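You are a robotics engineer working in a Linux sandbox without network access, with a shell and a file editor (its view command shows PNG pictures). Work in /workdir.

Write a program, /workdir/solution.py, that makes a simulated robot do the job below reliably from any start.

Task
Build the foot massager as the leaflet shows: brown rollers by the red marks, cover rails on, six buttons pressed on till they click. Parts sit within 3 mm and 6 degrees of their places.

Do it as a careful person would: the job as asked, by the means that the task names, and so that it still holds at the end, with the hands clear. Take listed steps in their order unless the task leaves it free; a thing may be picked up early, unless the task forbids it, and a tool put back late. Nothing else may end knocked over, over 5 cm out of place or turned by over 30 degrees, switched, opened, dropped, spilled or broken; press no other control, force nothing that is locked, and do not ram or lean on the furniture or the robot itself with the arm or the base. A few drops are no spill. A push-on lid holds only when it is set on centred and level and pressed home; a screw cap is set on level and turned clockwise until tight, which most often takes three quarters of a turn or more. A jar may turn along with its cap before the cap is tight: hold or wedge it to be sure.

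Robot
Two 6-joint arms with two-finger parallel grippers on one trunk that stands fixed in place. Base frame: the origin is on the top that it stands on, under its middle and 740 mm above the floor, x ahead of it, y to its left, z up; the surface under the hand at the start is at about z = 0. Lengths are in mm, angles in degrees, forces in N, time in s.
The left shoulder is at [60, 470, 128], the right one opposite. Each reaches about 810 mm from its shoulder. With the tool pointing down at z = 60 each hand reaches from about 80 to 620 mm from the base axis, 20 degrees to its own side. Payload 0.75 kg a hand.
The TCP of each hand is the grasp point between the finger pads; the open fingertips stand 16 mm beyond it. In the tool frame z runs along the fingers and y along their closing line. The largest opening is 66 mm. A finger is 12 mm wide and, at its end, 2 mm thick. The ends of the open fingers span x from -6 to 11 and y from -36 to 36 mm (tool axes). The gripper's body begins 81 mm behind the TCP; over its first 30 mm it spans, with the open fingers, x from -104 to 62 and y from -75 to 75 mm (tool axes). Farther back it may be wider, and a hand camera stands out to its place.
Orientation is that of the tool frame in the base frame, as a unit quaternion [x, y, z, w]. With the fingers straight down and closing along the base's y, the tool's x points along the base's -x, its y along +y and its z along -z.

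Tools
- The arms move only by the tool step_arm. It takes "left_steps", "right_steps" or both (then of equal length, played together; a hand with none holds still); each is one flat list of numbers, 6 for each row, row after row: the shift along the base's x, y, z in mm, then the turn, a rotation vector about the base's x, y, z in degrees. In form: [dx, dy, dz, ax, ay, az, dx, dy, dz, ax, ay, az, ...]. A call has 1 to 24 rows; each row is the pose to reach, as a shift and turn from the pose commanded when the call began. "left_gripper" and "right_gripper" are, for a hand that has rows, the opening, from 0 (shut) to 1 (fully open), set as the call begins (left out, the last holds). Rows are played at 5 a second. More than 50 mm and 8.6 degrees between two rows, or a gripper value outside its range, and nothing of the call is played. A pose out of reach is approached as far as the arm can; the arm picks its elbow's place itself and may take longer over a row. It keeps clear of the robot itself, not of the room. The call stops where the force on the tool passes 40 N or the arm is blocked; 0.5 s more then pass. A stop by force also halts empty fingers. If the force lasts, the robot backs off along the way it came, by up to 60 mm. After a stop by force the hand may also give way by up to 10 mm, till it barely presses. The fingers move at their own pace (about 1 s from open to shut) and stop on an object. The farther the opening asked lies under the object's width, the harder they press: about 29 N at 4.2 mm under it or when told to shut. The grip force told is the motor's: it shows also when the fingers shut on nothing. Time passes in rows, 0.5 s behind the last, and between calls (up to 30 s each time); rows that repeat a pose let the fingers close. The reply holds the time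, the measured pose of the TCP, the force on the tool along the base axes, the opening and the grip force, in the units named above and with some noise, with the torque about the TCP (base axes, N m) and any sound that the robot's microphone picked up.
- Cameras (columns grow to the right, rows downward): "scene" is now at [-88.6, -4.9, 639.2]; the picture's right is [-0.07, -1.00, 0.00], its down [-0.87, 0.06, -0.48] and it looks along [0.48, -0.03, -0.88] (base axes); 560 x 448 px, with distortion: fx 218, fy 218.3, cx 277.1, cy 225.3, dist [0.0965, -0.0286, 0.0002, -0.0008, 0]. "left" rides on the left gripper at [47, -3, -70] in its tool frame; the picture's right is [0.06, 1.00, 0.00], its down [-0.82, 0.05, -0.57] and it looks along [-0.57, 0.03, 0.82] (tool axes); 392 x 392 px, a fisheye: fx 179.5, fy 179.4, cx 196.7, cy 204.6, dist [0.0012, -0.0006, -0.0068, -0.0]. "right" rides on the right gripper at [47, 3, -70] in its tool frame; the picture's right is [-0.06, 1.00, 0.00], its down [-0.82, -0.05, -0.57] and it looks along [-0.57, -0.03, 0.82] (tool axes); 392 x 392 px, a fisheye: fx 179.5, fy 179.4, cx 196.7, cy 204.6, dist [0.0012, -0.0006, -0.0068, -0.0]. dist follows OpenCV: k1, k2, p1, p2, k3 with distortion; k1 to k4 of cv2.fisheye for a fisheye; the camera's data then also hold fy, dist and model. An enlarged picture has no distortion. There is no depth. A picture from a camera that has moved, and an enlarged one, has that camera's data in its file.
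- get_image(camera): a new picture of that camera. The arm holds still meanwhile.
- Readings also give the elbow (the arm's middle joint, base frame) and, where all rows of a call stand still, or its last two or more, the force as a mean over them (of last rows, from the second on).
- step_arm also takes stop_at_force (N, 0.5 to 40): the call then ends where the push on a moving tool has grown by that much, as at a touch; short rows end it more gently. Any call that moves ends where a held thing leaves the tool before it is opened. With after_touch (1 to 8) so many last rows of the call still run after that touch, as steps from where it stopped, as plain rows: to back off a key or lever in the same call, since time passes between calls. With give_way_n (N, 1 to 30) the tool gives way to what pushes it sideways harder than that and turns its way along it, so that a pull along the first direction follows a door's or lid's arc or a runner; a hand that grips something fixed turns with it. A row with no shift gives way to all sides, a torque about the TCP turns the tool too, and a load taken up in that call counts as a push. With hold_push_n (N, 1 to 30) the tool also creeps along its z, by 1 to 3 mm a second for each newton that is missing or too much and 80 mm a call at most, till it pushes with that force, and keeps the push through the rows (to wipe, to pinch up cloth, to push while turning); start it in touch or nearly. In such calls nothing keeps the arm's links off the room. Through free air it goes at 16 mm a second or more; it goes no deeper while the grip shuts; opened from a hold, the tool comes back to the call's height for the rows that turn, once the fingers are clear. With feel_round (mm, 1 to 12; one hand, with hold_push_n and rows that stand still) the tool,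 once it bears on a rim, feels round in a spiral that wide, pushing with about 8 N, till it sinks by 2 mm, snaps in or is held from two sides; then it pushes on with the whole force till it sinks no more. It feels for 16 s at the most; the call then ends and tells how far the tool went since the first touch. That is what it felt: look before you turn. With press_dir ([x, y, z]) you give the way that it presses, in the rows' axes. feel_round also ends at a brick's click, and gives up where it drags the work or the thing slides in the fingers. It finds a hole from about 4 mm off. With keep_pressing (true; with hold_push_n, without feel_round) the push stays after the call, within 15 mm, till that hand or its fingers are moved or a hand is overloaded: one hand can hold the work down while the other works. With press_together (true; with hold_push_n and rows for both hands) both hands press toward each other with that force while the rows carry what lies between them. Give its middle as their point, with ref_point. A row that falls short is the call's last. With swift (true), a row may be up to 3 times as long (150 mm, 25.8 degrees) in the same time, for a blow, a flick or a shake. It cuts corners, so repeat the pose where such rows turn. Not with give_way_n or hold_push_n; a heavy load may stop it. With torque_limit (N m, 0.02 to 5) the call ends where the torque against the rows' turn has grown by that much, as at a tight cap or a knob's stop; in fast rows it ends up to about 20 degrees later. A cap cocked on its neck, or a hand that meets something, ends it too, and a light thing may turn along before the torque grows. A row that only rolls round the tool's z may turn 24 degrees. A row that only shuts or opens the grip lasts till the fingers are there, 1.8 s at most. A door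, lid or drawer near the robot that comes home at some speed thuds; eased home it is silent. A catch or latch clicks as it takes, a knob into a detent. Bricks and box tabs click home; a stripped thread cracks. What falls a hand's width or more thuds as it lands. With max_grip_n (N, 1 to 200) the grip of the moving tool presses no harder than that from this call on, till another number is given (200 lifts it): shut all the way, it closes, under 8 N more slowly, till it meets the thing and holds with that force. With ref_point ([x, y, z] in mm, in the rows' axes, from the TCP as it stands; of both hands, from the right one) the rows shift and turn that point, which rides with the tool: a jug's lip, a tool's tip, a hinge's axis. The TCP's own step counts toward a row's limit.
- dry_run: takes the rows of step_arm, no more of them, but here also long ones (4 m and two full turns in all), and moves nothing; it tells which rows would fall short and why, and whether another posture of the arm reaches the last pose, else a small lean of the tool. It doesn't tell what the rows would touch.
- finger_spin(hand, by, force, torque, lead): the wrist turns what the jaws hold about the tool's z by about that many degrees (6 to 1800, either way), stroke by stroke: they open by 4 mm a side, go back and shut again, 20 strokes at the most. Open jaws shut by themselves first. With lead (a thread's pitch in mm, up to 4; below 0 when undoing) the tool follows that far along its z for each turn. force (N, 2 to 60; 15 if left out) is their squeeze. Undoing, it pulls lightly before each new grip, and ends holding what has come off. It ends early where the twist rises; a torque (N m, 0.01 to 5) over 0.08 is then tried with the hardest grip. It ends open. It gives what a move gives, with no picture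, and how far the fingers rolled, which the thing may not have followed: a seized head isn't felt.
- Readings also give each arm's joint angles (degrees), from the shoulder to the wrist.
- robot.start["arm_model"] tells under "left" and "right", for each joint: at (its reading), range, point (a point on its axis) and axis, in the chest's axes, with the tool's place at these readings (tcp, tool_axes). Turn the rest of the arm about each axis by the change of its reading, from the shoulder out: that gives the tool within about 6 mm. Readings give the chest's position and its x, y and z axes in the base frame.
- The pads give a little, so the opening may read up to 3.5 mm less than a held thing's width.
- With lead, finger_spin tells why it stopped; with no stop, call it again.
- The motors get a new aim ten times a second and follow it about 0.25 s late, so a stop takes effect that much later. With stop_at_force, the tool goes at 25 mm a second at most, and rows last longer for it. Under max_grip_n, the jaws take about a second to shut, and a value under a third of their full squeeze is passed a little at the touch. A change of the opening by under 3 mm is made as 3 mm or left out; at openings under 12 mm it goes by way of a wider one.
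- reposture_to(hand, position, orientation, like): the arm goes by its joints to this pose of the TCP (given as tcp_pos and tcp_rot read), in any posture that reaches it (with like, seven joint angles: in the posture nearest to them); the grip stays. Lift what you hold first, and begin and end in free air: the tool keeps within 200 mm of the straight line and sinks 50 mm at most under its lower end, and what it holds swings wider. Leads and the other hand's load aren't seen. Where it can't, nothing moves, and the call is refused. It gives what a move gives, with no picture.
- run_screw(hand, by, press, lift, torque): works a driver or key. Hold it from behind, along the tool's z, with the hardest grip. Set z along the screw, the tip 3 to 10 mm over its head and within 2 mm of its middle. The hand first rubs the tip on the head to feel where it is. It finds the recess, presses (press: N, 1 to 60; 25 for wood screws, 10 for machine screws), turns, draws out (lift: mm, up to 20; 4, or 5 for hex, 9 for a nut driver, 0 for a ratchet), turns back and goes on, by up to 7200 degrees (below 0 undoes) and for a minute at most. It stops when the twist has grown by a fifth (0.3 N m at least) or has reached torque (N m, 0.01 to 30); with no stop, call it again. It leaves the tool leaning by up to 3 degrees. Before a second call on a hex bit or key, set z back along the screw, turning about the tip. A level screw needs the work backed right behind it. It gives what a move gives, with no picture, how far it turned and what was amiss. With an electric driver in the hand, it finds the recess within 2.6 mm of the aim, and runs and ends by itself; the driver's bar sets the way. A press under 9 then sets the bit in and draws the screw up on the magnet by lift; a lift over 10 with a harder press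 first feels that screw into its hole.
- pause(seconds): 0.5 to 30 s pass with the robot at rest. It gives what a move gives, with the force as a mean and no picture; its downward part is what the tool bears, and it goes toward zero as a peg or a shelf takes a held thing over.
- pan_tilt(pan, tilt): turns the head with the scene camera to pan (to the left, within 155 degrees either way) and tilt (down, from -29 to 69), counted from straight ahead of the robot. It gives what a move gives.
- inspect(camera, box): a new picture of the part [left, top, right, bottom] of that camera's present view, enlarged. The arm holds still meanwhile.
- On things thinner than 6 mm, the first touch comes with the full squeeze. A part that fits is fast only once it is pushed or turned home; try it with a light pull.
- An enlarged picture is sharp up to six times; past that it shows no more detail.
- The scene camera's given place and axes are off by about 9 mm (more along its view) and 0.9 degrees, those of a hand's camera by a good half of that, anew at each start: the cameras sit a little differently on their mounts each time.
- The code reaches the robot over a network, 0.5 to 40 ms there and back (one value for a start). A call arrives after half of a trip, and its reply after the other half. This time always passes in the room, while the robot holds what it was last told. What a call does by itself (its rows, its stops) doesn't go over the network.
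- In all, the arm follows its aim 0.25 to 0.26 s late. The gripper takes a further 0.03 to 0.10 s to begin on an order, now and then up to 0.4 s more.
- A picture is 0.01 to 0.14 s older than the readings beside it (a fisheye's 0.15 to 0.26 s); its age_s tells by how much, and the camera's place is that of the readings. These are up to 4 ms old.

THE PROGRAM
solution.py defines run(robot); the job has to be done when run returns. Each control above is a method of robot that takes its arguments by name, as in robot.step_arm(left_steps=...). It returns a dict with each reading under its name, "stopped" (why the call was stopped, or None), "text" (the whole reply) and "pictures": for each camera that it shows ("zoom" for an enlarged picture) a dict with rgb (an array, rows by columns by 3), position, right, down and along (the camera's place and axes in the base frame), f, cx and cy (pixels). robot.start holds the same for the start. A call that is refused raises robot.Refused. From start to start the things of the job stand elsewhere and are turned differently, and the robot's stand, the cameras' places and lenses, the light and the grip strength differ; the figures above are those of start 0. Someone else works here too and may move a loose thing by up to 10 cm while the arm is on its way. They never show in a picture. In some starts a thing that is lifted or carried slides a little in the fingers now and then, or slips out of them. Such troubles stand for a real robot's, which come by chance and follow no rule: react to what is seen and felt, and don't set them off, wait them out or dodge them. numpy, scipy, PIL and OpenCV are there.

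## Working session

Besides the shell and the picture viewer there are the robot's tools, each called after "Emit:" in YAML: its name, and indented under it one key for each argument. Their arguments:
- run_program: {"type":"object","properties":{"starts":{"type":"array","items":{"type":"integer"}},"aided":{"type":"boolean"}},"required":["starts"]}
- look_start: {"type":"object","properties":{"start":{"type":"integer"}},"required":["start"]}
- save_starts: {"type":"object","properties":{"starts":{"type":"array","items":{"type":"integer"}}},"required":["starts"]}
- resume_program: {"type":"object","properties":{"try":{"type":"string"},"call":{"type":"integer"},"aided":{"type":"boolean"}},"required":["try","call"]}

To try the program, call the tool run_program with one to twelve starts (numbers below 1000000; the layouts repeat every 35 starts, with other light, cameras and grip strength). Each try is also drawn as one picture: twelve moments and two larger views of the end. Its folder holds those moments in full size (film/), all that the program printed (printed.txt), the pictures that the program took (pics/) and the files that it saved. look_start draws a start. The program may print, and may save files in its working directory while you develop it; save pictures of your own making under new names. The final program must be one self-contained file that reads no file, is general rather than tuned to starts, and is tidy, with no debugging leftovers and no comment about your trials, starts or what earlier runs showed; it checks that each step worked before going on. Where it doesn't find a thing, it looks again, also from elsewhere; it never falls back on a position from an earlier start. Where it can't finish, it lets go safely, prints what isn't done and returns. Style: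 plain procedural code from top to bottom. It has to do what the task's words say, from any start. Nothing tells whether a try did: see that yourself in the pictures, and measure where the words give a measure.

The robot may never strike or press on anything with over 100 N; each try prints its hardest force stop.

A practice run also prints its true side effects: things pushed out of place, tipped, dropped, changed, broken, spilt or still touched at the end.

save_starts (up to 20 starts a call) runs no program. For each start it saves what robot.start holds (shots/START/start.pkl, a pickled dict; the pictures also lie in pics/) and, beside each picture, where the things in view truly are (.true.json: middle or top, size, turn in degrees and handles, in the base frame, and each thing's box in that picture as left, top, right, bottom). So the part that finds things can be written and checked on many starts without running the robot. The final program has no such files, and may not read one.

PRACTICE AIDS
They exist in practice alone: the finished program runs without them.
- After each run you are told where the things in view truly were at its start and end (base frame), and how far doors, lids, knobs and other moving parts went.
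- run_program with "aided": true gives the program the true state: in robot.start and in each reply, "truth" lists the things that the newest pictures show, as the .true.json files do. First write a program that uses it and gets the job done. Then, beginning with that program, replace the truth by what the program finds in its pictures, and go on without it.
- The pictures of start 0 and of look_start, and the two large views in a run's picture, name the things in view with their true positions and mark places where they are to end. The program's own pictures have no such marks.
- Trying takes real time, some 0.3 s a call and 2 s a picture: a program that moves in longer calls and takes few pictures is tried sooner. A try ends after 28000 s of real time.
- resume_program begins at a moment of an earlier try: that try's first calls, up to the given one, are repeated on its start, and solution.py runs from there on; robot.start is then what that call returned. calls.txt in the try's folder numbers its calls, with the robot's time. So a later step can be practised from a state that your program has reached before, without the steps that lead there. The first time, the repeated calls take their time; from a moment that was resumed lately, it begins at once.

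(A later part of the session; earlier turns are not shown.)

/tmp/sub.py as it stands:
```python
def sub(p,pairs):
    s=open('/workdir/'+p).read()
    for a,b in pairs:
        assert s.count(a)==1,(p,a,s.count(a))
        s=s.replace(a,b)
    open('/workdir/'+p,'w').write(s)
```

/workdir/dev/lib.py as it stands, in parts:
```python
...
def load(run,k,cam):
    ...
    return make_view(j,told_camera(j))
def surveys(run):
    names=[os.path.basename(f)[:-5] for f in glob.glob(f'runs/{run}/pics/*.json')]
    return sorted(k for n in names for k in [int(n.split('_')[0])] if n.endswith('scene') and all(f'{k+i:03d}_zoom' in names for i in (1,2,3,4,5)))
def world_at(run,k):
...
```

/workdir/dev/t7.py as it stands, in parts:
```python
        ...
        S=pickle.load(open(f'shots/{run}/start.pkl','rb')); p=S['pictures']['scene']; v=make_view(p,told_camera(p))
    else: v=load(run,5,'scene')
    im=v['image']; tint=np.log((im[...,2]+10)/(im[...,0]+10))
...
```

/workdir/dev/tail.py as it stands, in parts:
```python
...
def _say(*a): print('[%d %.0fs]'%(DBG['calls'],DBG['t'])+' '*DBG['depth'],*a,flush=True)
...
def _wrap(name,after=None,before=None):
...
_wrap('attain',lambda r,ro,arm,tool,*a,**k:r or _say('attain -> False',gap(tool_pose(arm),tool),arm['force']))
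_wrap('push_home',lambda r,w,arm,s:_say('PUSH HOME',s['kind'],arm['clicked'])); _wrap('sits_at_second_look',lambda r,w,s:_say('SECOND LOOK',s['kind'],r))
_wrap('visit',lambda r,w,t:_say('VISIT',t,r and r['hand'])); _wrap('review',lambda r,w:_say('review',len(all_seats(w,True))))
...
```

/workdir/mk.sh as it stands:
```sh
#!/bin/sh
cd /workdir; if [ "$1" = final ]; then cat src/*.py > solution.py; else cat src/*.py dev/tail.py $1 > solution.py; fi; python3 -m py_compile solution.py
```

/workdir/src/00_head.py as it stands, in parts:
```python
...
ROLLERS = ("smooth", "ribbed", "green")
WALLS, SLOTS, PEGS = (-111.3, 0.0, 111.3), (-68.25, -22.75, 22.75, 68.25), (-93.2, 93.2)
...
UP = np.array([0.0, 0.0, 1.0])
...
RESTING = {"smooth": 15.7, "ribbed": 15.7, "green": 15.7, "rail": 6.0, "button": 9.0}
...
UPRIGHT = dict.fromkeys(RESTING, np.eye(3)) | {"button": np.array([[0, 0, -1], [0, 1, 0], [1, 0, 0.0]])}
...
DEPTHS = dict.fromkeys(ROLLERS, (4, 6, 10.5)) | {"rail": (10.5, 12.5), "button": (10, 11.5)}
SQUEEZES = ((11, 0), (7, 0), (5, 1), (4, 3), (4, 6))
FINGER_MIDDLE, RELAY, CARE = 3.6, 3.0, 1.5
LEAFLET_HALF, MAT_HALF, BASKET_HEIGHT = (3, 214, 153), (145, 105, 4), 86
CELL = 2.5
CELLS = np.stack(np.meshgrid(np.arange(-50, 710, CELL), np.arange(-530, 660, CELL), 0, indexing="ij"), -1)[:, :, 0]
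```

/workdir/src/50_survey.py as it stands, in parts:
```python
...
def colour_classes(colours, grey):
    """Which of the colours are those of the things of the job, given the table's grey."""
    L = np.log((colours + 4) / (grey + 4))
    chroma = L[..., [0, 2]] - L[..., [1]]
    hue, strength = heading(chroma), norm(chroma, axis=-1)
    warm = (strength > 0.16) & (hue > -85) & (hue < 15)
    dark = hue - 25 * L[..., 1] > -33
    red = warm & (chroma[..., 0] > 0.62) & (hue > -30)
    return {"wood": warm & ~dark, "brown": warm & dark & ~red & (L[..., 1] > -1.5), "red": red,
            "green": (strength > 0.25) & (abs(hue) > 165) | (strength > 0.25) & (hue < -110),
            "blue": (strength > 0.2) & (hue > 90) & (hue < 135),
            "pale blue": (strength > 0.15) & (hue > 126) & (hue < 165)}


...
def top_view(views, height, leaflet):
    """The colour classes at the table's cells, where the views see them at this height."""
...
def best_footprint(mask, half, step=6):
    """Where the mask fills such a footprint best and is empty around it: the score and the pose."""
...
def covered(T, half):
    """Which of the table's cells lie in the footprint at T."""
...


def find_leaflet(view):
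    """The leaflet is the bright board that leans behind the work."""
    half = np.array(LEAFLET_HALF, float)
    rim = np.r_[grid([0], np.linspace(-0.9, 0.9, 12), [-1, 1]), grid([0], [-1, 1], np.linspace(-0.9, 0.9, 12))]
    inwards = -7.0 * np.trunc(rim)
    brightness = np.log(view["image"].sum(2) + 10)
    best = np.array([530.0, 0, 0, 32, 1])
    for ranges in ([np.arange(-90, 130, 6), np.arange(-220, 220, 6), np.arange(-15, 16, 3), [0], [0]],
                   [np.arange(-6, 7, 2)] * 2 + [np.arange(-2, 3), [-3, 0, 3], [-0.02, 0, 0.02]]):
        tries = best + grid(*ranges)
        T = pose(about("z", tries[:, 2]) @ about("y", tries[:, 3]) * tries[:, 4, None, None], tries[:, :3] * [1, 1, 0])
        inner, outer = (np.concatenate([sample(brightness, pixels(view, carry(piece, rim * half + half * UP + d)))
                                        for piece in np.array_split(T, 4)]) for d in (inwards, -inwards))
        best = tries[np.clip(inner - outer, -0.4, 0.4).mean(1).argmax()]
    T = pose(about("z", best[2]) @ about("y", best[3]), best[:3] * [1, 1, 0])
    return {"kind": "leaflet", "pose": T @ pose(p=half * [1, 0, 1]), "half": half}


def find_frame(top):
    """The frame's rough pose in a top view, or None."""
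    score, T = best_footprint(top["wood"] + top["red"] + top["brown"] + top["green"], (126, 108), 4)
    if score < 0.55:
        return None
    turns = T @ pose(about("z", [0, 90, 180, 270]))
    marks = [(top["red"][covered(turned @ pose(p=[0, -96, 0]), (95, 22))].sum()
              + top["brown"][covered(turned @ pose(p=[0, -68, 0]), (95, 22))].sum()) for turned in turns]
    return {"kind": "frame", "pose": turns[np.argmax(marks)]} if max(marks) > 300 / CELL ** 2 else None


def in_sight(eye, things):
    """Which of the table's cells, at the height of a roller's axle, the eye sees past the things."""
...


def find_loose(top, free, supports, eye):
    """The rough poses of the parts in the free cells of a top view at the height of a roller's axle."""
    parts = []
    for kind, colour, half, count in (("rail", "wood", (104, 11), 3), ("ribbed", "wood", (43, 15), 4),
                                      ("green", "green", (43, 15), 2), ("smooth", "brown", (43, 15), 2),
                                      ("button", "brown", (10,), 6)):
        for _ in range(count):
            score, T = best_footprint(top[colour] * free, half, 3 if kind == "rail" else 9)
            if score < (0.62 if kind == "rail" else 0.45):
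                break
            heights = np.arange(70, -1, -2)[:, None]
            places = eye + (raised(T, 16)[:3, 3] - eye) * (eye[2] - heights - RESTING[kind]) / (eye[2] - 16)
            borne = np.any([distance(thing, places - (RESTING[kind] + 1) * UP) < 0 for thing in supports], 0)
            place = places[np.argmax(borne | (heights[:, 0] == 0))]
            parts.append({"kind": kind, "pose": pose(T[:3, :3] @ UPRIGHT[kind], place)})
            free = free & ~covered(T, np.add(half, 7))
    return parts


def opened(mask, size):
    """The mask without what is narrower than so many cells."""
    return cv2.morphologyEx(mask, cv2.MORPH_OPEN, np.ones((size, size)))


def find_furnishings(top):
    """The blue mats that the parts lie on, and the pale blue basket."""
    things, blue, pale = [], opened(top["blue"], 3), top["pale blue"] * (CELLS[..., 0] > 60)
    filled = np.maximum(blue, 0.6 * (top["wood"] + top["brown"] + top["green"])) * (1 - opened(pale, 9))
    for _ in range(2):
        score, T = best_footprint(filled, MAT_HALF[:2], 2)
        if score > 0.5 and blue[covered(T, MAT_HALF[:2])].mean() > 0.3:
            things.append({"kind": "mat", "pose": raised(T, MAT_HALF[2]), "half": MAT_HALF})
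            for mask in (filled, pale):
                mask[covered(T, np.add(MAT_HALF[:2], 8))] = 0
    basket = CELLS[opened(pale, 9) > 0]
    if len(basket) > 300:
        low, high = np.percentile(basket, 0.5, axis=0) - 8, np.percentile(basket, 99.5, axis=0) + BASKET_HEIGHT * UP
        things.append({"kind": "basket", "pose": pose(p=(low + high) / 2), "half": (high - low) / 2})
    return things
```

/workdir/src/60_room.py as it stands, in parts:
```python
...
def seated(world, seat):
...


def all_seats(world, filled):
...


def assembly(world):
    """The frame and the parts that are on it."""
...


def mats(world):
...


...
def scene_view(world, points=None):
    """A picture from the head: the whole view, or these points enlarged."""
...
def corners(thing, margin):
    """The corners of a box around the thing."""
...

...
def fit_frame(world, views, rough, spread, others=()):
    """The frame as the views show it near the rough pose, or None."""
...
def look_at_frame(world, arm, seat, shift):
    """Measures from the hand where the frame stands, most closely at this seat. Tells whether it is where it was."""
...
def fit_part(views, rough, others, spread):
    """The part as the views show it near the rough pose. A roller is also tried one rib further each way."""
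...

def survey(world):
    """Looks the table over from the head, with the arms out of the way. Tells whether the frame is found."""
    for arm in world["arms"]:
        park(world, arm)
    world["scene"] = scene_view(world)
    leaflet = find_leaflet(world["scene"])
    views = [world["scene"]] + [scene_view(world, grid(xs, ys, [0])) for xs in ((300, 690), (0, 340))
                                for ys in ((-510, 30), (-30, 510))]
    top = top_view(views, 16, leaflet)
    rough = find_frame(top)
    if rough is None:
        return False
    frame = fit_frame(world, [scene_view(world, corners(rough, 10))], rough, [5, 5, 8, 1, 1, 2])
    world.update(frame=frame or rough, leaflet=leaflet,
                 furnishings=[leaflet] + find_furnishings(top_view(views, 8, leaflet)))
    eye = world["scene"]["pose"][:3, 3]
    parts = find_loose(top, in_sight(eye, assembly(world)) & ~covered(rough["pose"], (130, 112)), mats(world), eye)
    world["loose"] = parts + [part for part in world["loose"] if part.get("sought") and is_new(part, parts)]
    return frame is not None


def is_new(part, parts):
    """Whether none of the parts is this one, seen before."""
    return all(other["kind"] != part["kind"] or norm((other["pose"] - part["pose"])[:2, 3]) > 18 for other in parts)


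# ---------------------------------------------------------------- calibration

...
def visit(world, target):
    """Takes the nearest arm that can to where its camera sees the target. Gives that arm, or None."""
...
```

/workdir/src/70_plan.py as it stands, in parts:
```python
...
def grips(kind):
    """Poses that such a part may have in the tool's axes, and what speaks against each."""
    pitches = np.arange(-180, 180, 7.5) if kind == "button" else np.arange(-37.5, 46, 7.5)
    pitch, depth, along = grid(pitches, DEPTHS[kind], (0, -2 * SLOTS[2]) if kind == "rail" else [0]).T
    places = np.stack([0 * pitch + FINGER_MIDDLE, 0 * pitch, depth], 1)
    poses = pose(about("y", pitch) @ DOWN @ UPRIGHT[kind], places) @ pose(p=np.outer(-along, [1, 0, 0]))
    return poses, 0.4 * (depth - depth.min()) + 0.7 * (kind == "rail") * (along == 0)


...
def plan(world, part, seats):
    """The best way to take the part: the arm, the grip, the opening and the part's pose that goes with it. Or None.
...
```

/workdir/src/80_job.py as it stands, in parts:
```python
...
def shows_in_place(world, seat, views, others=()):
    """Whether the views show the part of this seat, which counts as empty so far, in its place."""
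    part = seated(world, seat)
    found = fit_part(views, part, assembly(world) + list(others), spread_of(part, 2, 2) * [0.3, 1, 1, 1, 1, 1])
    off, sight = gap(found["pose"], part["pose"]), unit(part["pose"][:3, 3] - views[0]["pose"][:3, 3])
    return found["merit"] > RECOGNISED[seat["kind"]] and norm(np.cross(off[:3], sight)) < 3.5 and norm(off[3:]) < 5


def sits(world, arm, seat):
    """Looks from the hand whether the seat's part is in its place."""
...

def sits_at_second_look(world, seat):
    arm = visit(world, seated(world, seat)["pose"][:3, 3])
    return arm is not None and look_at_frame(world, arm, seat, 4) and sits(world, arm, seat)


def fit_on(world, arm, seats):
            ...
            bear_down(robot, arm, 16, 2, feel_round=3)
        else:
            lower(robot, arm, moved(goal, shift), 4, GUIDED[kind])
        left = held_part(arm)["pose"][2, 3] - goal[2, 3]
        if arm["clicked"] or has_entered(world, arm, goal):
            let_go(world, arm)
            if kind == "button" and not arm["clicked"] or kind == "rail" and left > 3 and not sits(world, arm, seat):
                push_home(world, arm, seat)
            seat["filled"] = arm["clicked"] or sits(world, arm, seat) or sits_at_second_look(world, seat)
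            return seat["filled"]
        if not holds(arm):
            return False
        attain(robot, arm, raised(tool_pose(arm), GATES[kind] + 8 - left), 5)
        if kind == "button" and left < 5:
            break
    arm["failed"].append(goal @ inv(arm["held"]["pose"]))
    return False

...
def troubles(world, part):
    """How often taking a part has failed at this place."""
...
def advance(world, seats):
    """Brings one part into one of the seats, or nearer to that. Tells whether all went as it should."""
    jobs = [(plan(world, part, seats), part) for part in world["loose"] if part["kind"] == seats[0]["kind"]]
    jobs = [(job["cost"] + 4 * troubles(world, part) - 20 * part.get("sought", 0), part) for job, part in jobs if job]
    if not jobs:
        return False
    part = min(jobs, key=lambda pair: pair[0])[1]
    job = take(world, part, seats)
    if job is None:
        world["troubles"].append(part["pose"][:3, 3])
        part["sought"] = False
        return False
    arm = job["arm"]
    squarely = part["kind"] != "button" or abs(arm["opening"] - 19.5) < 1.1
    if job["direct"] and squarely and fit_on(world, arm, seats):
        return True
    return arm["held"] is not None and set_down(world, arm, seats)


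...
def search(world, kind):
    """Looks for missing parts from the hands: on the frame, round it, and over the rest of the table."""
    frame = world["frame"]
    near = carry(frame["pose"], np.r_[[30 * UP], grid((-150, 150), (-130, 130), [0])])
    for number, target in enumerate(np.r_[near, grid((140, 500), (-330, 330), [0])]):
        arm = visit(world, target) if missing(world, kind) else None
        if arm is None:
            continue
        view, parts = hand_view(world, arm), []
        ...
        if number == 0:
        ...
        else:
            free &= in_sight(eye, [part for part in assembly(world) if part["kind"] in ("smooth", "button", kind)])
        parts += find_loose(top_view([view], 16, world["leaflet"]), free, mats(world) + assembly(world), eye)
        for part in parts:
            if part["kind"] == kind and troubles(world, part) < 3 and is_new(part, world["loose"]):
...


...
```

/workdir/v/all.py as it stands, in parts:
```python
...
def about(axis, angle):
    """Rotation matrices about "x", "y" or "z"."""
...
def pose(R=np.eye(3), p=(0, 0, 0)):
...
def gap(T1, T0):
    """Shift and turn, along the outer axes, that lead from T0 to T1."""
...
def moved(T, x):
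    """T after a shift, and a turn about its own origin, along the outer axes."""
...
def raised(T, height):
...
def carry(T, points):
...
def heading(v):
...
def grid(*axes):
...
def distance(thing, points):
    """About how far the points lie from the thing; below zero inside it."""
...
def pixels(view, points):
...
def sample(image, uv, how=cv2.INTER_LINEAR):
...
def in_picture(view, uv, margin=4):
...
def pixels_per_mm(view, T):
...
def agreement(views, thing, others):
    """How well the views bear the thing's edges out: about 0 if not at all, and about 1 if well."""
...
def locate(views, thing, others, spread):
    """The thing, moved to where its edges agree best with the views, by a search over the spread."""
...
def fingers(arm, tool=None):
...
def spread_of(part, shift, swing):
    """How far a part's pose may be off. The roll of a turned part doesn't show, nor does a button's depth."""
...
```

View /workdir/v/a.png

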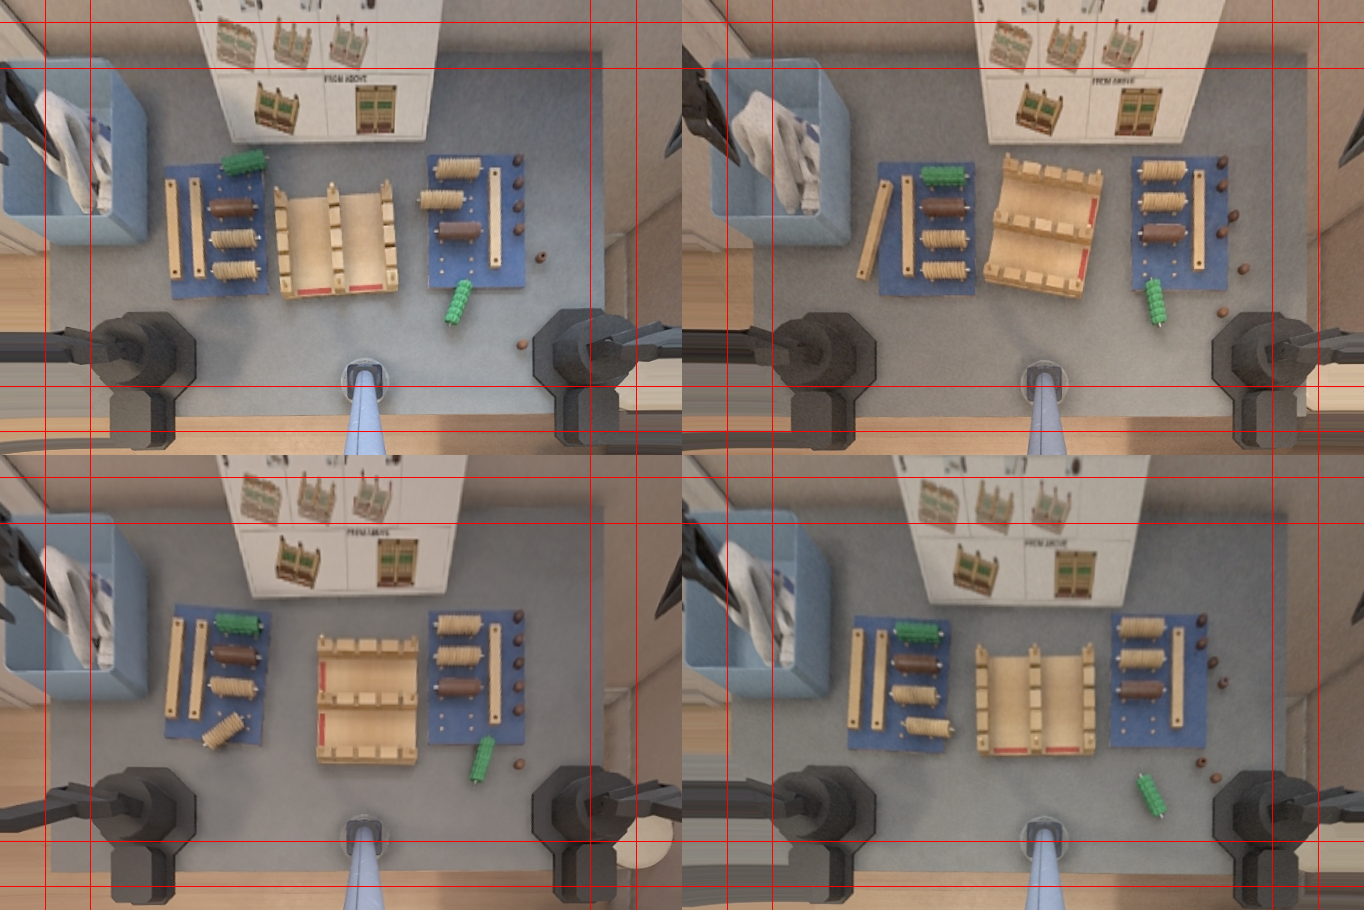

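```bash
cd /workdir && export OMP_NUM_THREADS=1 && sed -i "s/else: v=load(run,5,'scene')/else: v=load(run,5,'scene'); v['pose']=world_at(run,0)['scene error']@v['pose']/" dev/t7.py && python3 dev/t7.py 021_start39 021_start43 021_start47 021_start54 021_start61 021_start67 024_start48 024_start59 024_start66 024_start89
```

```text
start39 [329.  475.5] -1.0 0.139 | start43 [333.  471.5] 2.0 0.143 | start47 [323.  483.5] 1.0 0.133 | start54 [313.  435.5] 2.0 0.142 | start61 [325.  479.5] 0.0 0.148 | start67 [323.  475.5] -2.0 0.144 | start48 [319.  479.5] 0.0 0.147 | start59 [317.  481.5] 3.0 0.145 | start66 [321.  477.5] 2.0 0.146 | start89 [317.  433.5] -1.0 0.142 | 
```

View /workdir/v/a.png

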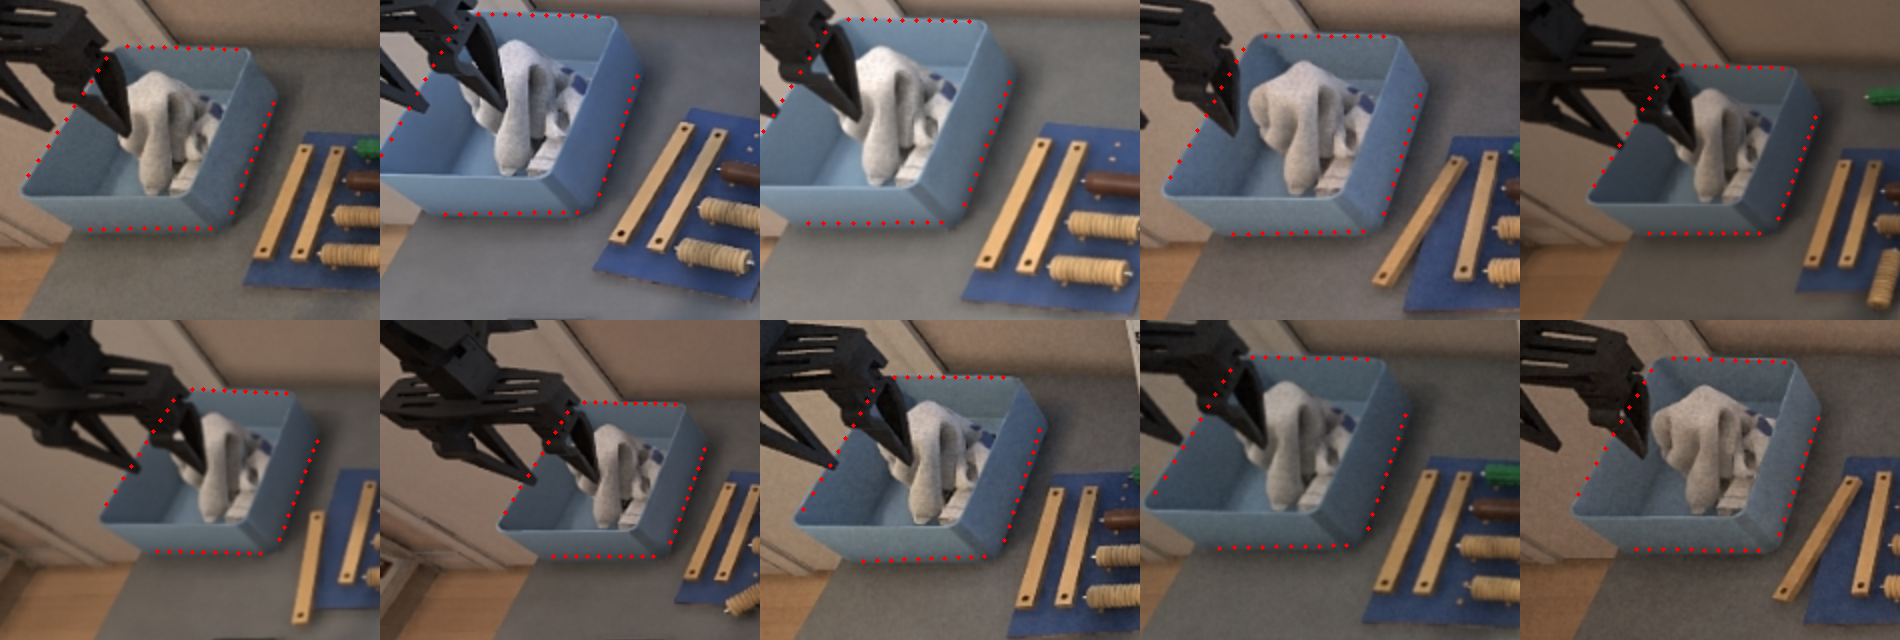

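```bash
cd /workdir && export OMP_NUM_THREADS=1 && cp -r src old/src_024 && python3 - <<'E'
import sys; sys.path.insert(0,'/tmp')
from sub import sub
s=open('src/50_survey.py').read()
a=s.index('def find_leaflet'); b=s.index('def find_frame')
s=s[:a]+'''def best_rim(view, field, rim, half, rough, ranges):
    """The pose of a box's foot at which the field is highest inside its rim and lowest outside.

    The rough guess and the ranges round it are for x, y, the turn, the lean and the scale."""
    best = np.array(rough, float)
    for steps in (ranges, [np.arange(-6, 7, 2)] * 2 + [np.arange(-2, 3), [-3, 0, 3], [-0.02, 0, 0.02]]):
        tries = best + grid(*steps)
        T = pose(about("z", tries[:, 2]) @ about("y", tries[:, 3]) * tries[:, 4, None, None], tries[:, :3] * [1, 1, 0])
        inner, outer = (np.concatenate([sample(field, pixels(view, carry(piece, (rim + UP) * half + d * np.trunc(rim))))
                                        for piece in np.array_split(T, 4)]) for d in (-7, 7))
        best = tries[np.clip(inner - outer, -0.4, 0.4).mean(1).argmax()]
    return pose(about("z", best[2]) @ about("y", best[3]), best[:3] * [1, 1, 0])


def find_leaflet(view):
    """The leaflet is the bright board that leans behind the work."""
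    along, ranges = np.linspace(-0.9, 0.9, 12), [np.arange(-90, 130, 6), np.arange(-220, 220, 6), np.arange(-15, 16, 3)]
    rim = np.r_[grid([0], along, [-1, 1]), grid([0], [-1, 1], along)]
    T = best_rim(view, np.log(view["image"].sum(2) + 10), rim, LEAFLET_HALF, [530, 0, 0, 32, 1], ranges + [[0], [0]])
    return {"kind": "leaflet", "pose": T @ pose(p=np.multiply(LEAFLET_HALF, [1, 0, 1])), "half": LEAFLET_HALF}


def find_basket(view):
    """The basket is the bluish box on the left."""
    along, ranges = np.linspace(-0.8, 0.8, 12), [np.arange(-150, 151, 6)] * 2 + [np.arange(-30, 31, 3)]
    rim = np.r_[grid([-1], along, [-1]), grid(along, [-1], [-1]), grid([1], along, [1]), grid(along, [1], [1])]
    blueness = np.log((view["image"][..., 2] + 10) / (view["image"][..., 0] + 10))
    T = best_rim(view, blueness, rim, BASKET_HALF, [450, 560, 0, 0, 1], ranges + [[0], [0]])
    return {"kind": "basket", "pose": pose(about("z", heading(T[:3, 0])), T[:3, 3] + BASKET_HALF * UP),
            "half": BASKET_HALF}


'''+s[b:]
a=s.index('def find_loose'); b=s.index('def opened')
s=s[:a]+'''def borne_out(views, part, others):
    """Whether the edges in the sharpest of the views bear out a part that was found by its colour."""
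    view = max(views, key=lambda view: in_picture(view, pixels(view, corners(part, 0))).mean() ** 3
               * pixels_per_mm(view, part["pose"]))
    for spread in (5, 2.5):
        part = locate([view], part, others, spread_of(part, spread, spread))
    return agreement([view], part, others) > 0.55


def find_loose(views, top, free, supports, others):
    """The rough poses of the parts in the free cells of the views' top view at the height of a roller's axle."""
    parts, eye, heights = [], views[0]["pose"][:3, 3], np.arange(70, -1, -2)[:, None]
    for kind, colour, half in (("rail", "wood", (104, 11)), ("ribbed", "wood", (43, 15)), ("green", "green", (43, 15)),
                               ("smooth", "brown", (43, 15)), ("button", "brown", (10,))):
        untried = free.copy()
        for _ in range(10):
            score, T = best_footprint(top[colour] * untried, half, 3 if kind == "rail" else 9)
            if score < (0.55 if kind == "rail" else 0.4):
                break
            places = eye + (raised(T, 16)[:3, 3] - eye) * (eye[2] - heights - RESTING[kind]) / (eye[2] - 16)
            borne = np.any([distance(thing, places - (RESTING[kind] + 1) * UP) < 0 for thing in supports], 0)
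            part = {"kind": kind, "pose": pose(T[:3, :3] @ UPRIGHT[kind], places[np.argmax(borne | (heights.T == 0))])}
            untried &= ~covered(T, np.add(half, 7))
            if borne_out(views, part, others):
                parts.append(part)
                free = free & ~covered(T, np.add(half, 7))
    return parts


'''+s[b:]
a=s.index('def find_furnishings')
s=s[:a]+'''def find_mats(top, free):
    """The blue mats that the parts lie on."""
    found, blue = [], opened(top["blue"], 3)
    filled = np.maximum(blue, 0.6 * (top["wood"] + top["brown"] + top["green"])) * free
    for _ in range(2):
        score, T = best_footprint(filled, MAT_HALF[:2], 2)
        if score > 0.5 and blue[covered(T, MAT_HALF[:2])].mean() > 0.3:
            found.append({"kind": "mat", "pose": raised(T, MAT_HALF[2]), "half": MAT_HALF})
            filled[covered(T, np.add(MAT_HALF[:2], 8))] = 0
    return found


'''
open('src/50_survey.py','w').write(s)
sub('src/50_survey.py',[('''(strength > 0.2) & (hue > 90) & (hue < 135),
            "pale blue": (strength > 0.15) & (hue > 126) & (hue < 165)}''','''(strength > 0.2) & (hue > 90) & (hue < 135)}''')])
sub('src/00_head.py',[("LEAFLET_HALF, MAT_HALF, BASKET_HEIGHT = (3, 214, 153), (145, 105, 4), 86","LEAFLET_HALF, MAT_HALF, BASKET_HALF = (3, 214, 153), (145, 105, 4), (147, 106, 44)"),
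 ("np.arange(-530, 660, CELL)","np.arange(-520, 620, CELL)")])
s=open('src/60_room.py').read()
a=s.index('def survey'); b=s.index('def is_new')
s=s[:a]+'''def survey(world):
    """Looks the table over from the head, with the arms out of the way. Tells whether the frame is found."""
    for arm in world["arms"]:
        park(world, arm)
    world["scene"], known = scene_view(world), world["frame"]
    leaflet, basket = find_leaflet(world["scene"]), find_basket(world["scene"])
    views = [world["scene"]] + [scene_view(world, grid(xs, ys, [0])) for xs in ((300, 720), (-30, 340))
                                for ys in ((-520, 30), (-30, 520))]
    top, eye = top_view(views, 16, leaflet), world["scene"]["pose"][:3, 3]
    rough = find_frame(top)
    if rough is None:
        return False
    seeds = [rough["pose"], moved(rough["pose"], [-16, 0, 0, 0, 0, 0])]
    unmoved = known is not None and norm(gap(known["pose"], rough["pose"]) * [1, 1, 0, 0, 0, 4]) < 40
    view = scene_view(world, corners(rough, 15))
    fits = [fit_frame(world, [view], dict(rough, pose=T), [5, 5, 8, 1, 1, 2])
            for T in seeds + ([known["pose"]] if unmoved else [])]
    frame = max(filter(None, fits), key=lambda fit: fit["agreement"], default=None)
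    found = find_mats(top_view(views, 8, leaflet), in_sight(eye, [basket]))
    world.update(frame=frame or (known if unmoved else rough), leaflet=leaflet, furnishings=[leaflet, basket] + found)
    free = in_sight(eye, assembly(world) + [basket]) & ~covered(world["frame"]["pose"], (128, 110))
    parts = find_loose(views, top, free, mats(world), assembly(world) + [leaflet, basket])
    world["loose"] = parts + [part for part in world["loose"] if part.get("sought") and is_new(part, parts)]
    return frame is not None


'''+s[b:]
open('src/60_room.py','w').write(s)
E
cat > dev/t6.py <<'E'
exec(open('dev/lib.py').read())
def park(*a): pass
for run in sys.argv[1:]:
  ks=[k for k in surveys(run) if k>54]
  for k in ks[:2]+ks[2:][::5]:
    W=world_at(run,k-3)
    if k<65: 
        for st in W['steps']:
            for s in st: s['filled']=False
    vs=[load(run,k,'scene')]+[load(run,k+i,'zoom') for i in (1,2,3,4,5)]
    for v in vs: v['pose']=W['scene error']@v['pose']
    it=iter(vs); scene_view=lambda *a: next(it)
    t0=time.time(); F=W['frame']['pose']; W['loose']=[]
    if len(sys.argv)%2: W['frame']=None
    ok=survey(W); b=W['furnishings'][1]
    print(run[-2:],k,ok,'fr',gap(W['frame']['pose'],F)[[0,1,2,5]].round(),'%.2f'%W['frame'].get('agreement',0),'bk',(b['pose'][:2,3]-b['half'][:2]).round(),len(mats(W)),'%.0fs'%(time.time()-t0),' '.join('%s%d'%(kk[:2],sum(p['kind']==kk for p in W['loose'])+sum(s['kind']==kk for s in all_seats(W,True))) for kk in RESTING),flush=True)
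E
(python3 dev/t6.py 021_start39 021_start43 021_start47 021_start54 021_start61 > v/o1.txt 2>&1 &) ; python3 dev/t6.py  024_start48 024_start59 024_start66 024_start89 > v/o2.txt 2>&1; sleep 10; cat v/o1.txt v/o2.txt | cut -c1-400
```

```text
39 56 True fr [-1. -2. -0. -0.] 0.71 bk [325. 474.] 2 10s sm2 ri4 gr2 ra3 bu6
39 756 True fr [-0. -0. -0. -0.] 0.66 bk [325. 466.] 2 6s sm2 ri4 gr2 ra3 bu6
39 771 True fr [-0. -0. -0. -0.] 0.66 bk [325. 468.] 2 6s sm2 ri4 gr2 ra3 bu6
43 82 True fr [-0.  2. -1.  0.] 0.75 bk [327. 468.] 2 9s sm3 ri4 gr2 ra3 bu6
43 303 True fr [ 1.  1. -1.  0.] 0.76 bk [331. 464.] 2 8s sm2 ri4 gr2 ra3 bu6
43 628 True fr [ 0.  2. -0. -0.] 0.60 bk [333. 470.] 2 7s sm2 ri5 gr2 ra4 bu6
47 57 True fr [-1.  1. -0.  0.] 0.70 bk [317. 480.] 2 9s sm2 ri4 gr2 ra3 bu6
47 835 True fr [-1.  1. -2.  0.] 0.76 bk [317. 476.] 2 5s sm2 ri4 gr2 ra3 bu7
47 965 True fr [-0. -0. -0. -0.] 0.77 bk [317. 476.] 2 5s sm2 ri4 gr2 ra3 bu6
54 56 True fr [-0. -1. -0. -0.] 0.71 bk [313. 424.] 2 8s sm2 ri4 gr2 ra3 bu6
54 824 True fr [-0. -0. -0. -0.] 0.74 bk [311. 428.] 2 5s sm2 ri4 gr2 ra3 bu6
54 849 True fr [-0. -0. -0. -0.] 0.74 bk [309. 432.] 2 6s sm2 ri4 gr2 ra3 bu6
54 932 True fr [ 3. -1. -1.  0.] 0.74 bk [313. 430.] 2 5s sm2 ri4 gr2 ra3 bu6
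61 55 True fr [ 0.  0. -1. -0.] 0.74 bk [323. 470.] 2 9s sm2 ri4 gr2 ra3 bu6
61 778 True fr [-0. -0. -0. -0.] 0.81 bk [319. 472.] 2 5s sm2 ri4 gr2 ra3 bu6
61 1128 True fr [-0. -0. -0. -0.] 0.82 bk [319. 472.] 2 5s sm2 ri4 gr2 ra3 bu6
61 1191 True fr [-0. -1. -1. -0.] 0.82 bk [323. 472.] 2 5s sm2 ri4 gr2 ra3 bu7
48 57 True fr [-1. -0. -1. -0.] 0.71 bk [313. 478.] 2 10s sm2 ri4 gr2 ra3 bu6
48 323 True fr [ 1. -1. -1. -0.] 0.74 bk [315. 478.] 2 8s sm2 ri4 gr3 ra3 bu6
48 461 True fr [-0.  0. -3. -0.] 0.58 bk [313. 478.] 2 7s sm2 ri4 gr2 ra4 bu6
48 737 False fr [-28.   0.   0.   0.] 0.00 bk [313. 478.] 2 4s sm1 ri0 gr0 ra0 bu6
48 767 False fr [15.  1.  1.  1.] 0.00 bk [313. 480.] 2 5s sm1 ri0 gr0 ra1 bu6
48 827 False fr [0. 0. 0. 0.] 0.00 bk [313. 480.] 2 5s sm1 ri0 gr0 ra1 bu6
59 58 True fr [ 1.  0. -1.  0.] 0.73 bk [315. 478.] 2 10s sm2 ri4 gr2 ra3 bu6
59 307 True fr [ 1. -1. -0. -0.] 0.78 bk [317. 474.] 2 9s sm2 ri4 gr3 ra3 bu6
59 416 True fr [-0. -0.  0. -0.] 0.79 bk [313. 478.] 2 7s sm2 ri3 gr2 ra3 bu6
59 461 True fr [ 0. -0.  0. -0.] 0.79 bk [315. 478.] 2 8s sm2 ri3 gr2 ra3 bu6
59 506 True fr [-0. -0.  0. -0.] 0.79 bk [313. 472.] 2 9s sm2 ri3 gr2 ra3 bu6
66 58 True fr [-0.  1. -1.  0.] 0.72 bk [317. 472.] 2 8s sm2 ri4 gr2 ra3 bu6
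66 439 True fr [ 2.  1. -7.  0.] 0.66 bk [321. 472.] 2 7s sm2 ri4 gr2 ra4 bu6
66 608 True fr [0. 0. 0. 0.] 0.79 bk [319. 474.] 2 5s sm2 ri4 gr2 ra3 bu6
89 59 True fr [ 0.  1. -1. -0.] 0.73 bk [313. 432.] 2 9s sm2 ri4 gr2 ra3 bu6
89 462 True fr [ 0.  0. -1.  0.] 0.61 bk [315. 426.] 2 7s sm2 ri4 gr2 ra4 bu6
89 598 True fr [-0.  0.  0. -0.] 0.75 bk [317. 430.] 2 6s sm2 ri4 gr2 ra3 bu6
89 628 True fr [-0.  0.  0. -0.] 0.75 bk [315. 426.] 2 6s sm2 ri4 gr2 ra3 bu6
89 658 True fr [ 0. -0. -0.  0.] 0.75 bk [315. 426.] 2 6s sm2 ri4 gr2 ra3 bu6
89 688 True fr [ 0. -0. -0.  0.] 0.75 bk [313. 430.] 2 6s sm2 ri4 gr2 ra3 bu6
```

```bash
cd /workdir && export OMP_NUM_THREADS=1 && cat > dev/t8.py <<'E'
exec(open('dev/lib.py').read())
def park(*a): pass
run='024_start48'
Cs=pickle.load(open(f'runs/{run}/checks.pkl','rb')); print(sorted(Cs))
_ff=fit_frame
def fit_frame(w,v,r,*a):
    f=_ff(w,v,r,*a); print('  ',r['pose'][:3,3],f and (f['pose'][:3,3],round(f['agreement'],2))); return f
for k in (660,702,725,737):
  for known in (0,1):
    W=world_at(run,540)
    for st in W['steps'][:5]:
        for s in st: s['filled']=True
    vs=[load(run,k,'scene')]+[load(run,k+i,'zoom') for i in (1,2,3,4,5)]
    for v in vs: v['pose']=W['scene error']@v['pose']
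    it=iter(vs); scene_view=lambda *a: next(it)
    if not known: W['frame']=None
    print(k,survey(W))
E
python3 dev/t8.py
```

```text
[51, 88, 135, 176, 214, 260, 290, 328, 369, 422, 476, 550, 650, 671, 679, 685, 691, 697, 703, 709, 715, 721, 727, 733, 739, 773, 808, 844, 879]
   [290.  -5.   0.] (array([294.17,  -5.99,  -1.28]), np.float64(0.74))
   [274.  -5.   0.] (array([294.18,  -5.99,  -1.29]), np.float64(0.74))
660 True
   [290.  -5.   0.] (array([294.17,  -5.99,  -1.28]), np.float64(0.74))
   [274.  -5.   0.] (array([294.18,  -5.99,  -1.29]), np.float64(0.74))
   [294.4   -6.44   0.55] (array([294.16,  -5.99,  -1.26]), np.float64(0.74))
660 True
   [290.  -5.   0.] (array([294.17,  -5.99,  -1.27]), np.float64(0.74))
   [274.  -5.   0.] (array([294.17,  -5.99,  -1.28]), np.float64(0.74))
702 True
   [290.  -5.   0.] (array([294.17,  -5.99,  -1.27]), np.float64(0.74))
   [274.  -5.   0.] (array([294.17,  -5.99,  -1.28]), np.float64(0.74))
   [294.4   -6.44   0.55] (array([294.16,  -5.99,  -1.26]), np.float64(0.74))
702 True
   [290.  -5.   0.] (array([294.17,  -5.99,  -1.28]), np.float64(0.74))
   [274.  -5.   0.] (array([294.15,  -5.99,  -1.26]), np.float64(0.74))
725 True
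   [290.  -5.   0.] (array([294.17,  -5.99,  -1.28]), np.float64(0.74))
   [274.  -5.   0.] (array([294.15,  -5.99,  -1.26]), np.float64(0.74))
   [294.4   -6.44   0.55] (array([294.18,  -5.99,  -1.29]), np.float64(0.74))
725 True
   [290.  -5.   0.] (array([294.16,  -5.99,  -1.27]), np.float64(0.74))
   [274.  -5.   0.] (array([294.17,  -5.99,  -1.27]), np.float64(0.74))
737 True
   [290.  -5.   0.] (array([294.16,  -5.99,  -1.27]), np.float64(0.74))
   [274.  -5.   0.] (array([294.17,  -5.99,  -1.27]), np.float64(0.74))
   [294.4   -6.44   0.55] (array([294.17,  -5.99,  -1.28]), np.float64(0.74))
737 True
```

```bash
cd /workdir && export OMP_NUM_THREADS=1 && python3 - <<'E'
import sys; sys.path.insert(0,'/tmp')
from sub import sub
sub('src/60_room.py',[('''    seeds = [rough["pose"], moved(rough["pose"], [-16, 0, 0, 0, 0, 0])]
    unmoved = known is not None and norm(gap(known["pose"], rough["pose"]) * [1, 1, 0, 0, 0, 4]) < 40
    view = scene_view(world, corners(rough, 15))
    fits = [fit_frame(world, [view], dict(rough, pose=T), [5, 5, 8, 1, 1, 2])
            for T in seeds + ([known["pose"]] if unmoved else [])]
''','''    unmoved = known is not None and norm(gap(known["pose"], rough["pose"]) * [1, 1, 0, 0, 0, 4]) < 40
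    seeds = [pose(p=[x, 0, 0]) @ rough["pose"] for x in (-16, 0, 16)] + ([known["pose"]] if unmoved else [])
    view = scene_view(world, corners(rough, 15))
    fits = [fit_frame(world, [view], dict(rough, pose=T), [5, 5, 8, 1, 1, 2]) for T in seeds]
''')])
sub('src/70_plan.py',[('''    pitch, depth, along = grid(pitches, DEPTHS[kind], (0, -2 * SLOTS[2]) if kind == "rail" else [0]).T
''','''    pitch, depth, along = grid(pitches, DEPTHS[kind], list(OFF_CENTRE[kind])).T
'''),
('''0.4 * (depth - depth.min()) + 0.7 * (kind == "rail") * (along == 0)''','''0.4 * (depth - depth.min()) + [OFF_CENTRE[kind][shift] for shift in along]''')])
sub('src/00_head.py',[('''SQUEEZES =''','''OFF_CENTRE = dict.fromkeys(ROLLERS, {0: 0, -22: 6, 22: 6}) | {"rail": {-45.5: 0, 0: 0.7, 45.5: 5}, "button": {0: 0}}
SQUEEZES =''')])
sub('src/80_job.py',[('''def sits_at_second_look(world, seat):
    arm = visit(world, seated(world, seat)["pose"][:3, 3])
    return arm is not None and look_at_frame(world, arm, seat, 4) and sits(world, arm, seat)
''','''def proves_empty(world, seat):
    """Goes to look at a seat from a hand. Tells whether that shows that its part is not in place."""
    for _ in range(2):
        arm = visit(world, seated(world, seat)["pose"][:3, 3])
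        if arm and look_at_frame(world, arm, seat, 4):
            return not sits(world, arm, seat)
        survey(world)
    return False
'''),
('''or sits_at_second_look(world, seat)
            return seat["filled"]''','''or not proves_empty(world, seat)
            return seat["filled"]'''),
('''    survey(world)
    view, frame = scene_view(world, corners(world["frame"], 10)), world["frame"]
    for seat in all_seats(world, True):
        seat["filled"], world["frame"] = False, frame
        seat["filled"] = shows_in_place(world, seat, [view]) or sits_at_second_look(world, seat)
''','''    survey(world)
    view, doubtful = scene_view(world, corners(world["frame"], 10)), []
    for seat in all_seats(world, True):
        doubtful += [] if shows_in_place(world, seat, [view]) else [seat]
    for seat in doubtful:
        seat["filled"] = False
        seat["filled"] = not proves_empty(world, seat)
'''),
('''    """Whether the views show the part of this seat, which counts as empty so far, in its place."""
    part = seated(world, seat)
    found = fit_part(views, part, assembly(world) + list(others), spread_of(part, 2, 2) * [0.3, 1, 1, 1, 1, 1])
''','''    """Whether the views show the part of this seat in its place."""
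    part, rest = seated(world, seat), [seated(world, other) for other in all_seats(world, True) if other is not seat]
    found = fit_part(views, part, [world["frame"], *rest, *others], spread_of(part, 2, 2) * [0.3, 1, 1, 1, 1, 1])
'''),
('''    jobs = [(plan(world, part, seats), part) for part in world["loose"] if part["kind"] == seats[0]["kind"]]
    jobs = [(job["cost"] + 4 * troubles(world, part) - 20 * part.get("sought", 0), part) for job, part in jobs if job]
    if not jobs:
        return False
''','''    parts = [part for part in world["loose"] if part["kind"] == seats[0]["kind"]]
    jobs = [(plan(world, part, seats), part) for part in parts]
    jobs = [(job["cost"] + 4 * troubles(world, part) - 20 * part.get("sought", 0), part) for job, part in jobs if job]
    if not jobs:
        world["troubles"] += [part["pose"][:3, 3] for part in parts]
        return False
'''),
('''        parts += find_loose(top_view([view], 16, world["leaflet"]), free, mats(world) + assembly(world), eye)
''','''        top = top_view([view], 16, world["leaflet"])
        parts += find_loose([view], top, free, mats(world) + assembly(world), assembly(world) + [fingers(arm)])
''')])
sub('dev/tail.py',[("_wrap('sits_at_second_look',lambda r,w,s:_say('SECOND LOOK',s['kind'],r))","_wrap('proves_empty',lambda r,w,s:_say('SECOND LOOK',s['kind'],'empty' if r else 'sits'))")])
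E
cat > dev/t3.py <<'E'
exec(open('dev/lib.py').read())
C=pickle.load(open('runs/024_start89/checks.pkl','rb'))
W=pickle.loads(C[sorted(C)[-3]])
v=load('024_start89',658,'scene'); v['pose']=W['scene error']@v['pose']; W['furnishings']=[t for t in W['furnishings'] if t['kind']!='basket']+[find_basket(v)]
part=[p for p in W['loose'] if p['kind']=='rail'][0]
seats=[s for s in W['steps'][4] if not s['filled']]
for dy in (0,-8,10,20):
    part['pose'][1,3]+=dy; t0=time.time(); j=plan(W,part,seats); print(dy,j and (j['cost'],j['direct'],j['opening'],j['grip'][:3,3]),time.time()-t0); part['pose'][1,3]-=dy
E
python3 dev/t3.py; cat dev/p2.py | head -30; sed -n '/line_up -> None/,+0p' runs/024_start48/printed.txt; grep -n -B12 -A6 "line_up -> None" runs/024_start48/printed.txt | cut -c1-170
```

```text
0 (np.float64(14.23095064416413), True, 27.0, array([-38.44,   0.  ,  29.91])) 0.39305830001831055
-8 (np.float64(15.15403858929735), True, 27.0, array([-40.35,   0.  ,  22.28])) 0.4949021339416504
10 (np.float64(17.2602468665683), True, 27.0, array([-38.44,   0.  ,  29.91])) 0.505195140838623
20 (np.float64(17.27853445671149), True, 27.0, array([-38.44,   0.  ,  29.91])) 0.5180344581604004
exec(open('/workdir/dev/lib.py').read())
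import json
class Rb: pass
KIND={'smo':'smooth','rib':'ribbed','kno':'green','cov':'rail','woo':'button'}
def scene_view(w,p=None): return w['scene']
_tv=top_view
for n in map(int,sys.argv[1:]):
    S=pickle.load(open(f'shots/{n}/start.pkl','rb')); rb=Rb(); rb.start=S
    W=make_world(rb); p=S['pictures']['scene']; v=make_view(p,told_camera(p)); L=find_leaflet(v); W['scene']=v
    W['leaflet']=L; W['furnishings']=[L]+find_furnishings(_tv([v],8,L))
    top_view=lambda *a:{k:np.zeros(CELLS.shape[:2],np.float32) for k in('wood','brown','green')}
    T=json.load(open(f'shots/{n}/pics/000_scene.true.json')); T=T if isinstance(T,list) else T['things']
    for t in T:
        c=np.array(t['centre'])
        if 'frame' in t['name']: W['frame']={'kind':'frame','pose':pose(about('z',t['yaw']),c*[1,1,0])}; continue
        k=KIND[t['name'][:3]]
        R=about('z',t['yaw']+90*(k=='rail'))@UPRIGHT[k]
        if k=='button' and t['tilt']>60: R=about('z',t['yaw'])@about('y',t['tilt']-90)
        W['loose'].append({'kind':k,'pose':pose(R,c+[0,0,.7*(k in ROLLERS)]),'flat':t['tilt'] in(0,90,180,179)})
    out=[];t0=time.time()
    for step in W['steps']:
        for it in range(30):
            seats=[s for s in step if not s['filled']]
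            parts=[p for p in W['loose'] if p['kind']==step[0]['kind']]
            if not seats or not parts: break
            jobs=[(plan(W,p,seats),p) for p in parts]; 
            if not any(j for j,p in jobs): out.append('NOPLAN %s %s'%(parts[0]['kind'],parts[0]['pose'][:3,3])); W['loose']=[x for x in W['loose'] if x is not parts[0]]; continue
            j,p=min([x for x in jobs if x[0]],key=lambda x:x[0]['cost']); a=j['arm']; W['loose']=[x for x in W['loose'] if x is not p]
            tight=j['opening']-WIDTHS[p['kind']]-1
            out.append(p['kind'][:2]+('' if tight==11 else '[T%d c%.0f %s]'%(tight,j['cost'],p['pose'][:2,3]))+('' if j['direct'] else '*'))
[274 415s]   line_up -> None
120-[255 382s]    held True (4.2 -0.1 4.9|-180 90) open 29.9
121-[255 382s]   entered True [ 0.83  0.55  5.06  0.77 -0.    0.05]
122-[260 388s]    f060_green (237.8 -28.7 31.2|180 90) moved [ 0.72 -0.39 -0.03  0.   -0.08  0.57] agr 1.21
123-[260 388s]   sits True
124-[260 388s]  fit_on -> True
125-[260 388s]  TAKE green (458.3 266.7 23.7|81 90)
126-[265 402s]   f061_green (457.8 266.3 25.9|85 89) moved [-0.52 -0.47  2.16  0.95 -0.18  4.38] agr 1.25
127-[268 406s]   f062_green (457.9 266.7 26.6|85 90) moved [ 0.12  0.4   0.75 -1.05  0.09  0.  ] agr 1.30
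128-[271 411s]   settle True [-0.59  0.02 -0.12  0.09 -0.38  0.16]
129-[274 415s]    f063_green (5.5 1.3 3.6|-180 96) moved [ 1.95  1.32 -0.32 -0.04  1.25  0.28] agr 1.23
130-[274 415s]   held True (5.5 1.3 3.6|-180 96) open 29.6
131-[274 415s]  take -> ('left', 'direct', 'cost 1.2', 'tilt 7', 'open', 29.6)
132:[274 415s]   line_up -> None
133-[274 415s]  fit_on -> False
134-[278 422s]    f064_green (5.8 1.3 -0.3|180 96) moved [ 0.29  0.   -3.9   0.06  0.26 -0.51] agr 1.23
135-[278 422s]   held True (5.8 1.3 -0.3|180 96) open 28.1
136-[279 426s]   EMPTY HAND (114.6 23.8 25.5|-120 85)
137-[279 426s]   lower [ 0.54 -0.54  9.35 -0.32 -0.66 -0.3 ] [ 0.18 -0.69  1.55]
138-[280 427s]   EMPTY HAND (115.5 24.5 25.3|-120 85)
```

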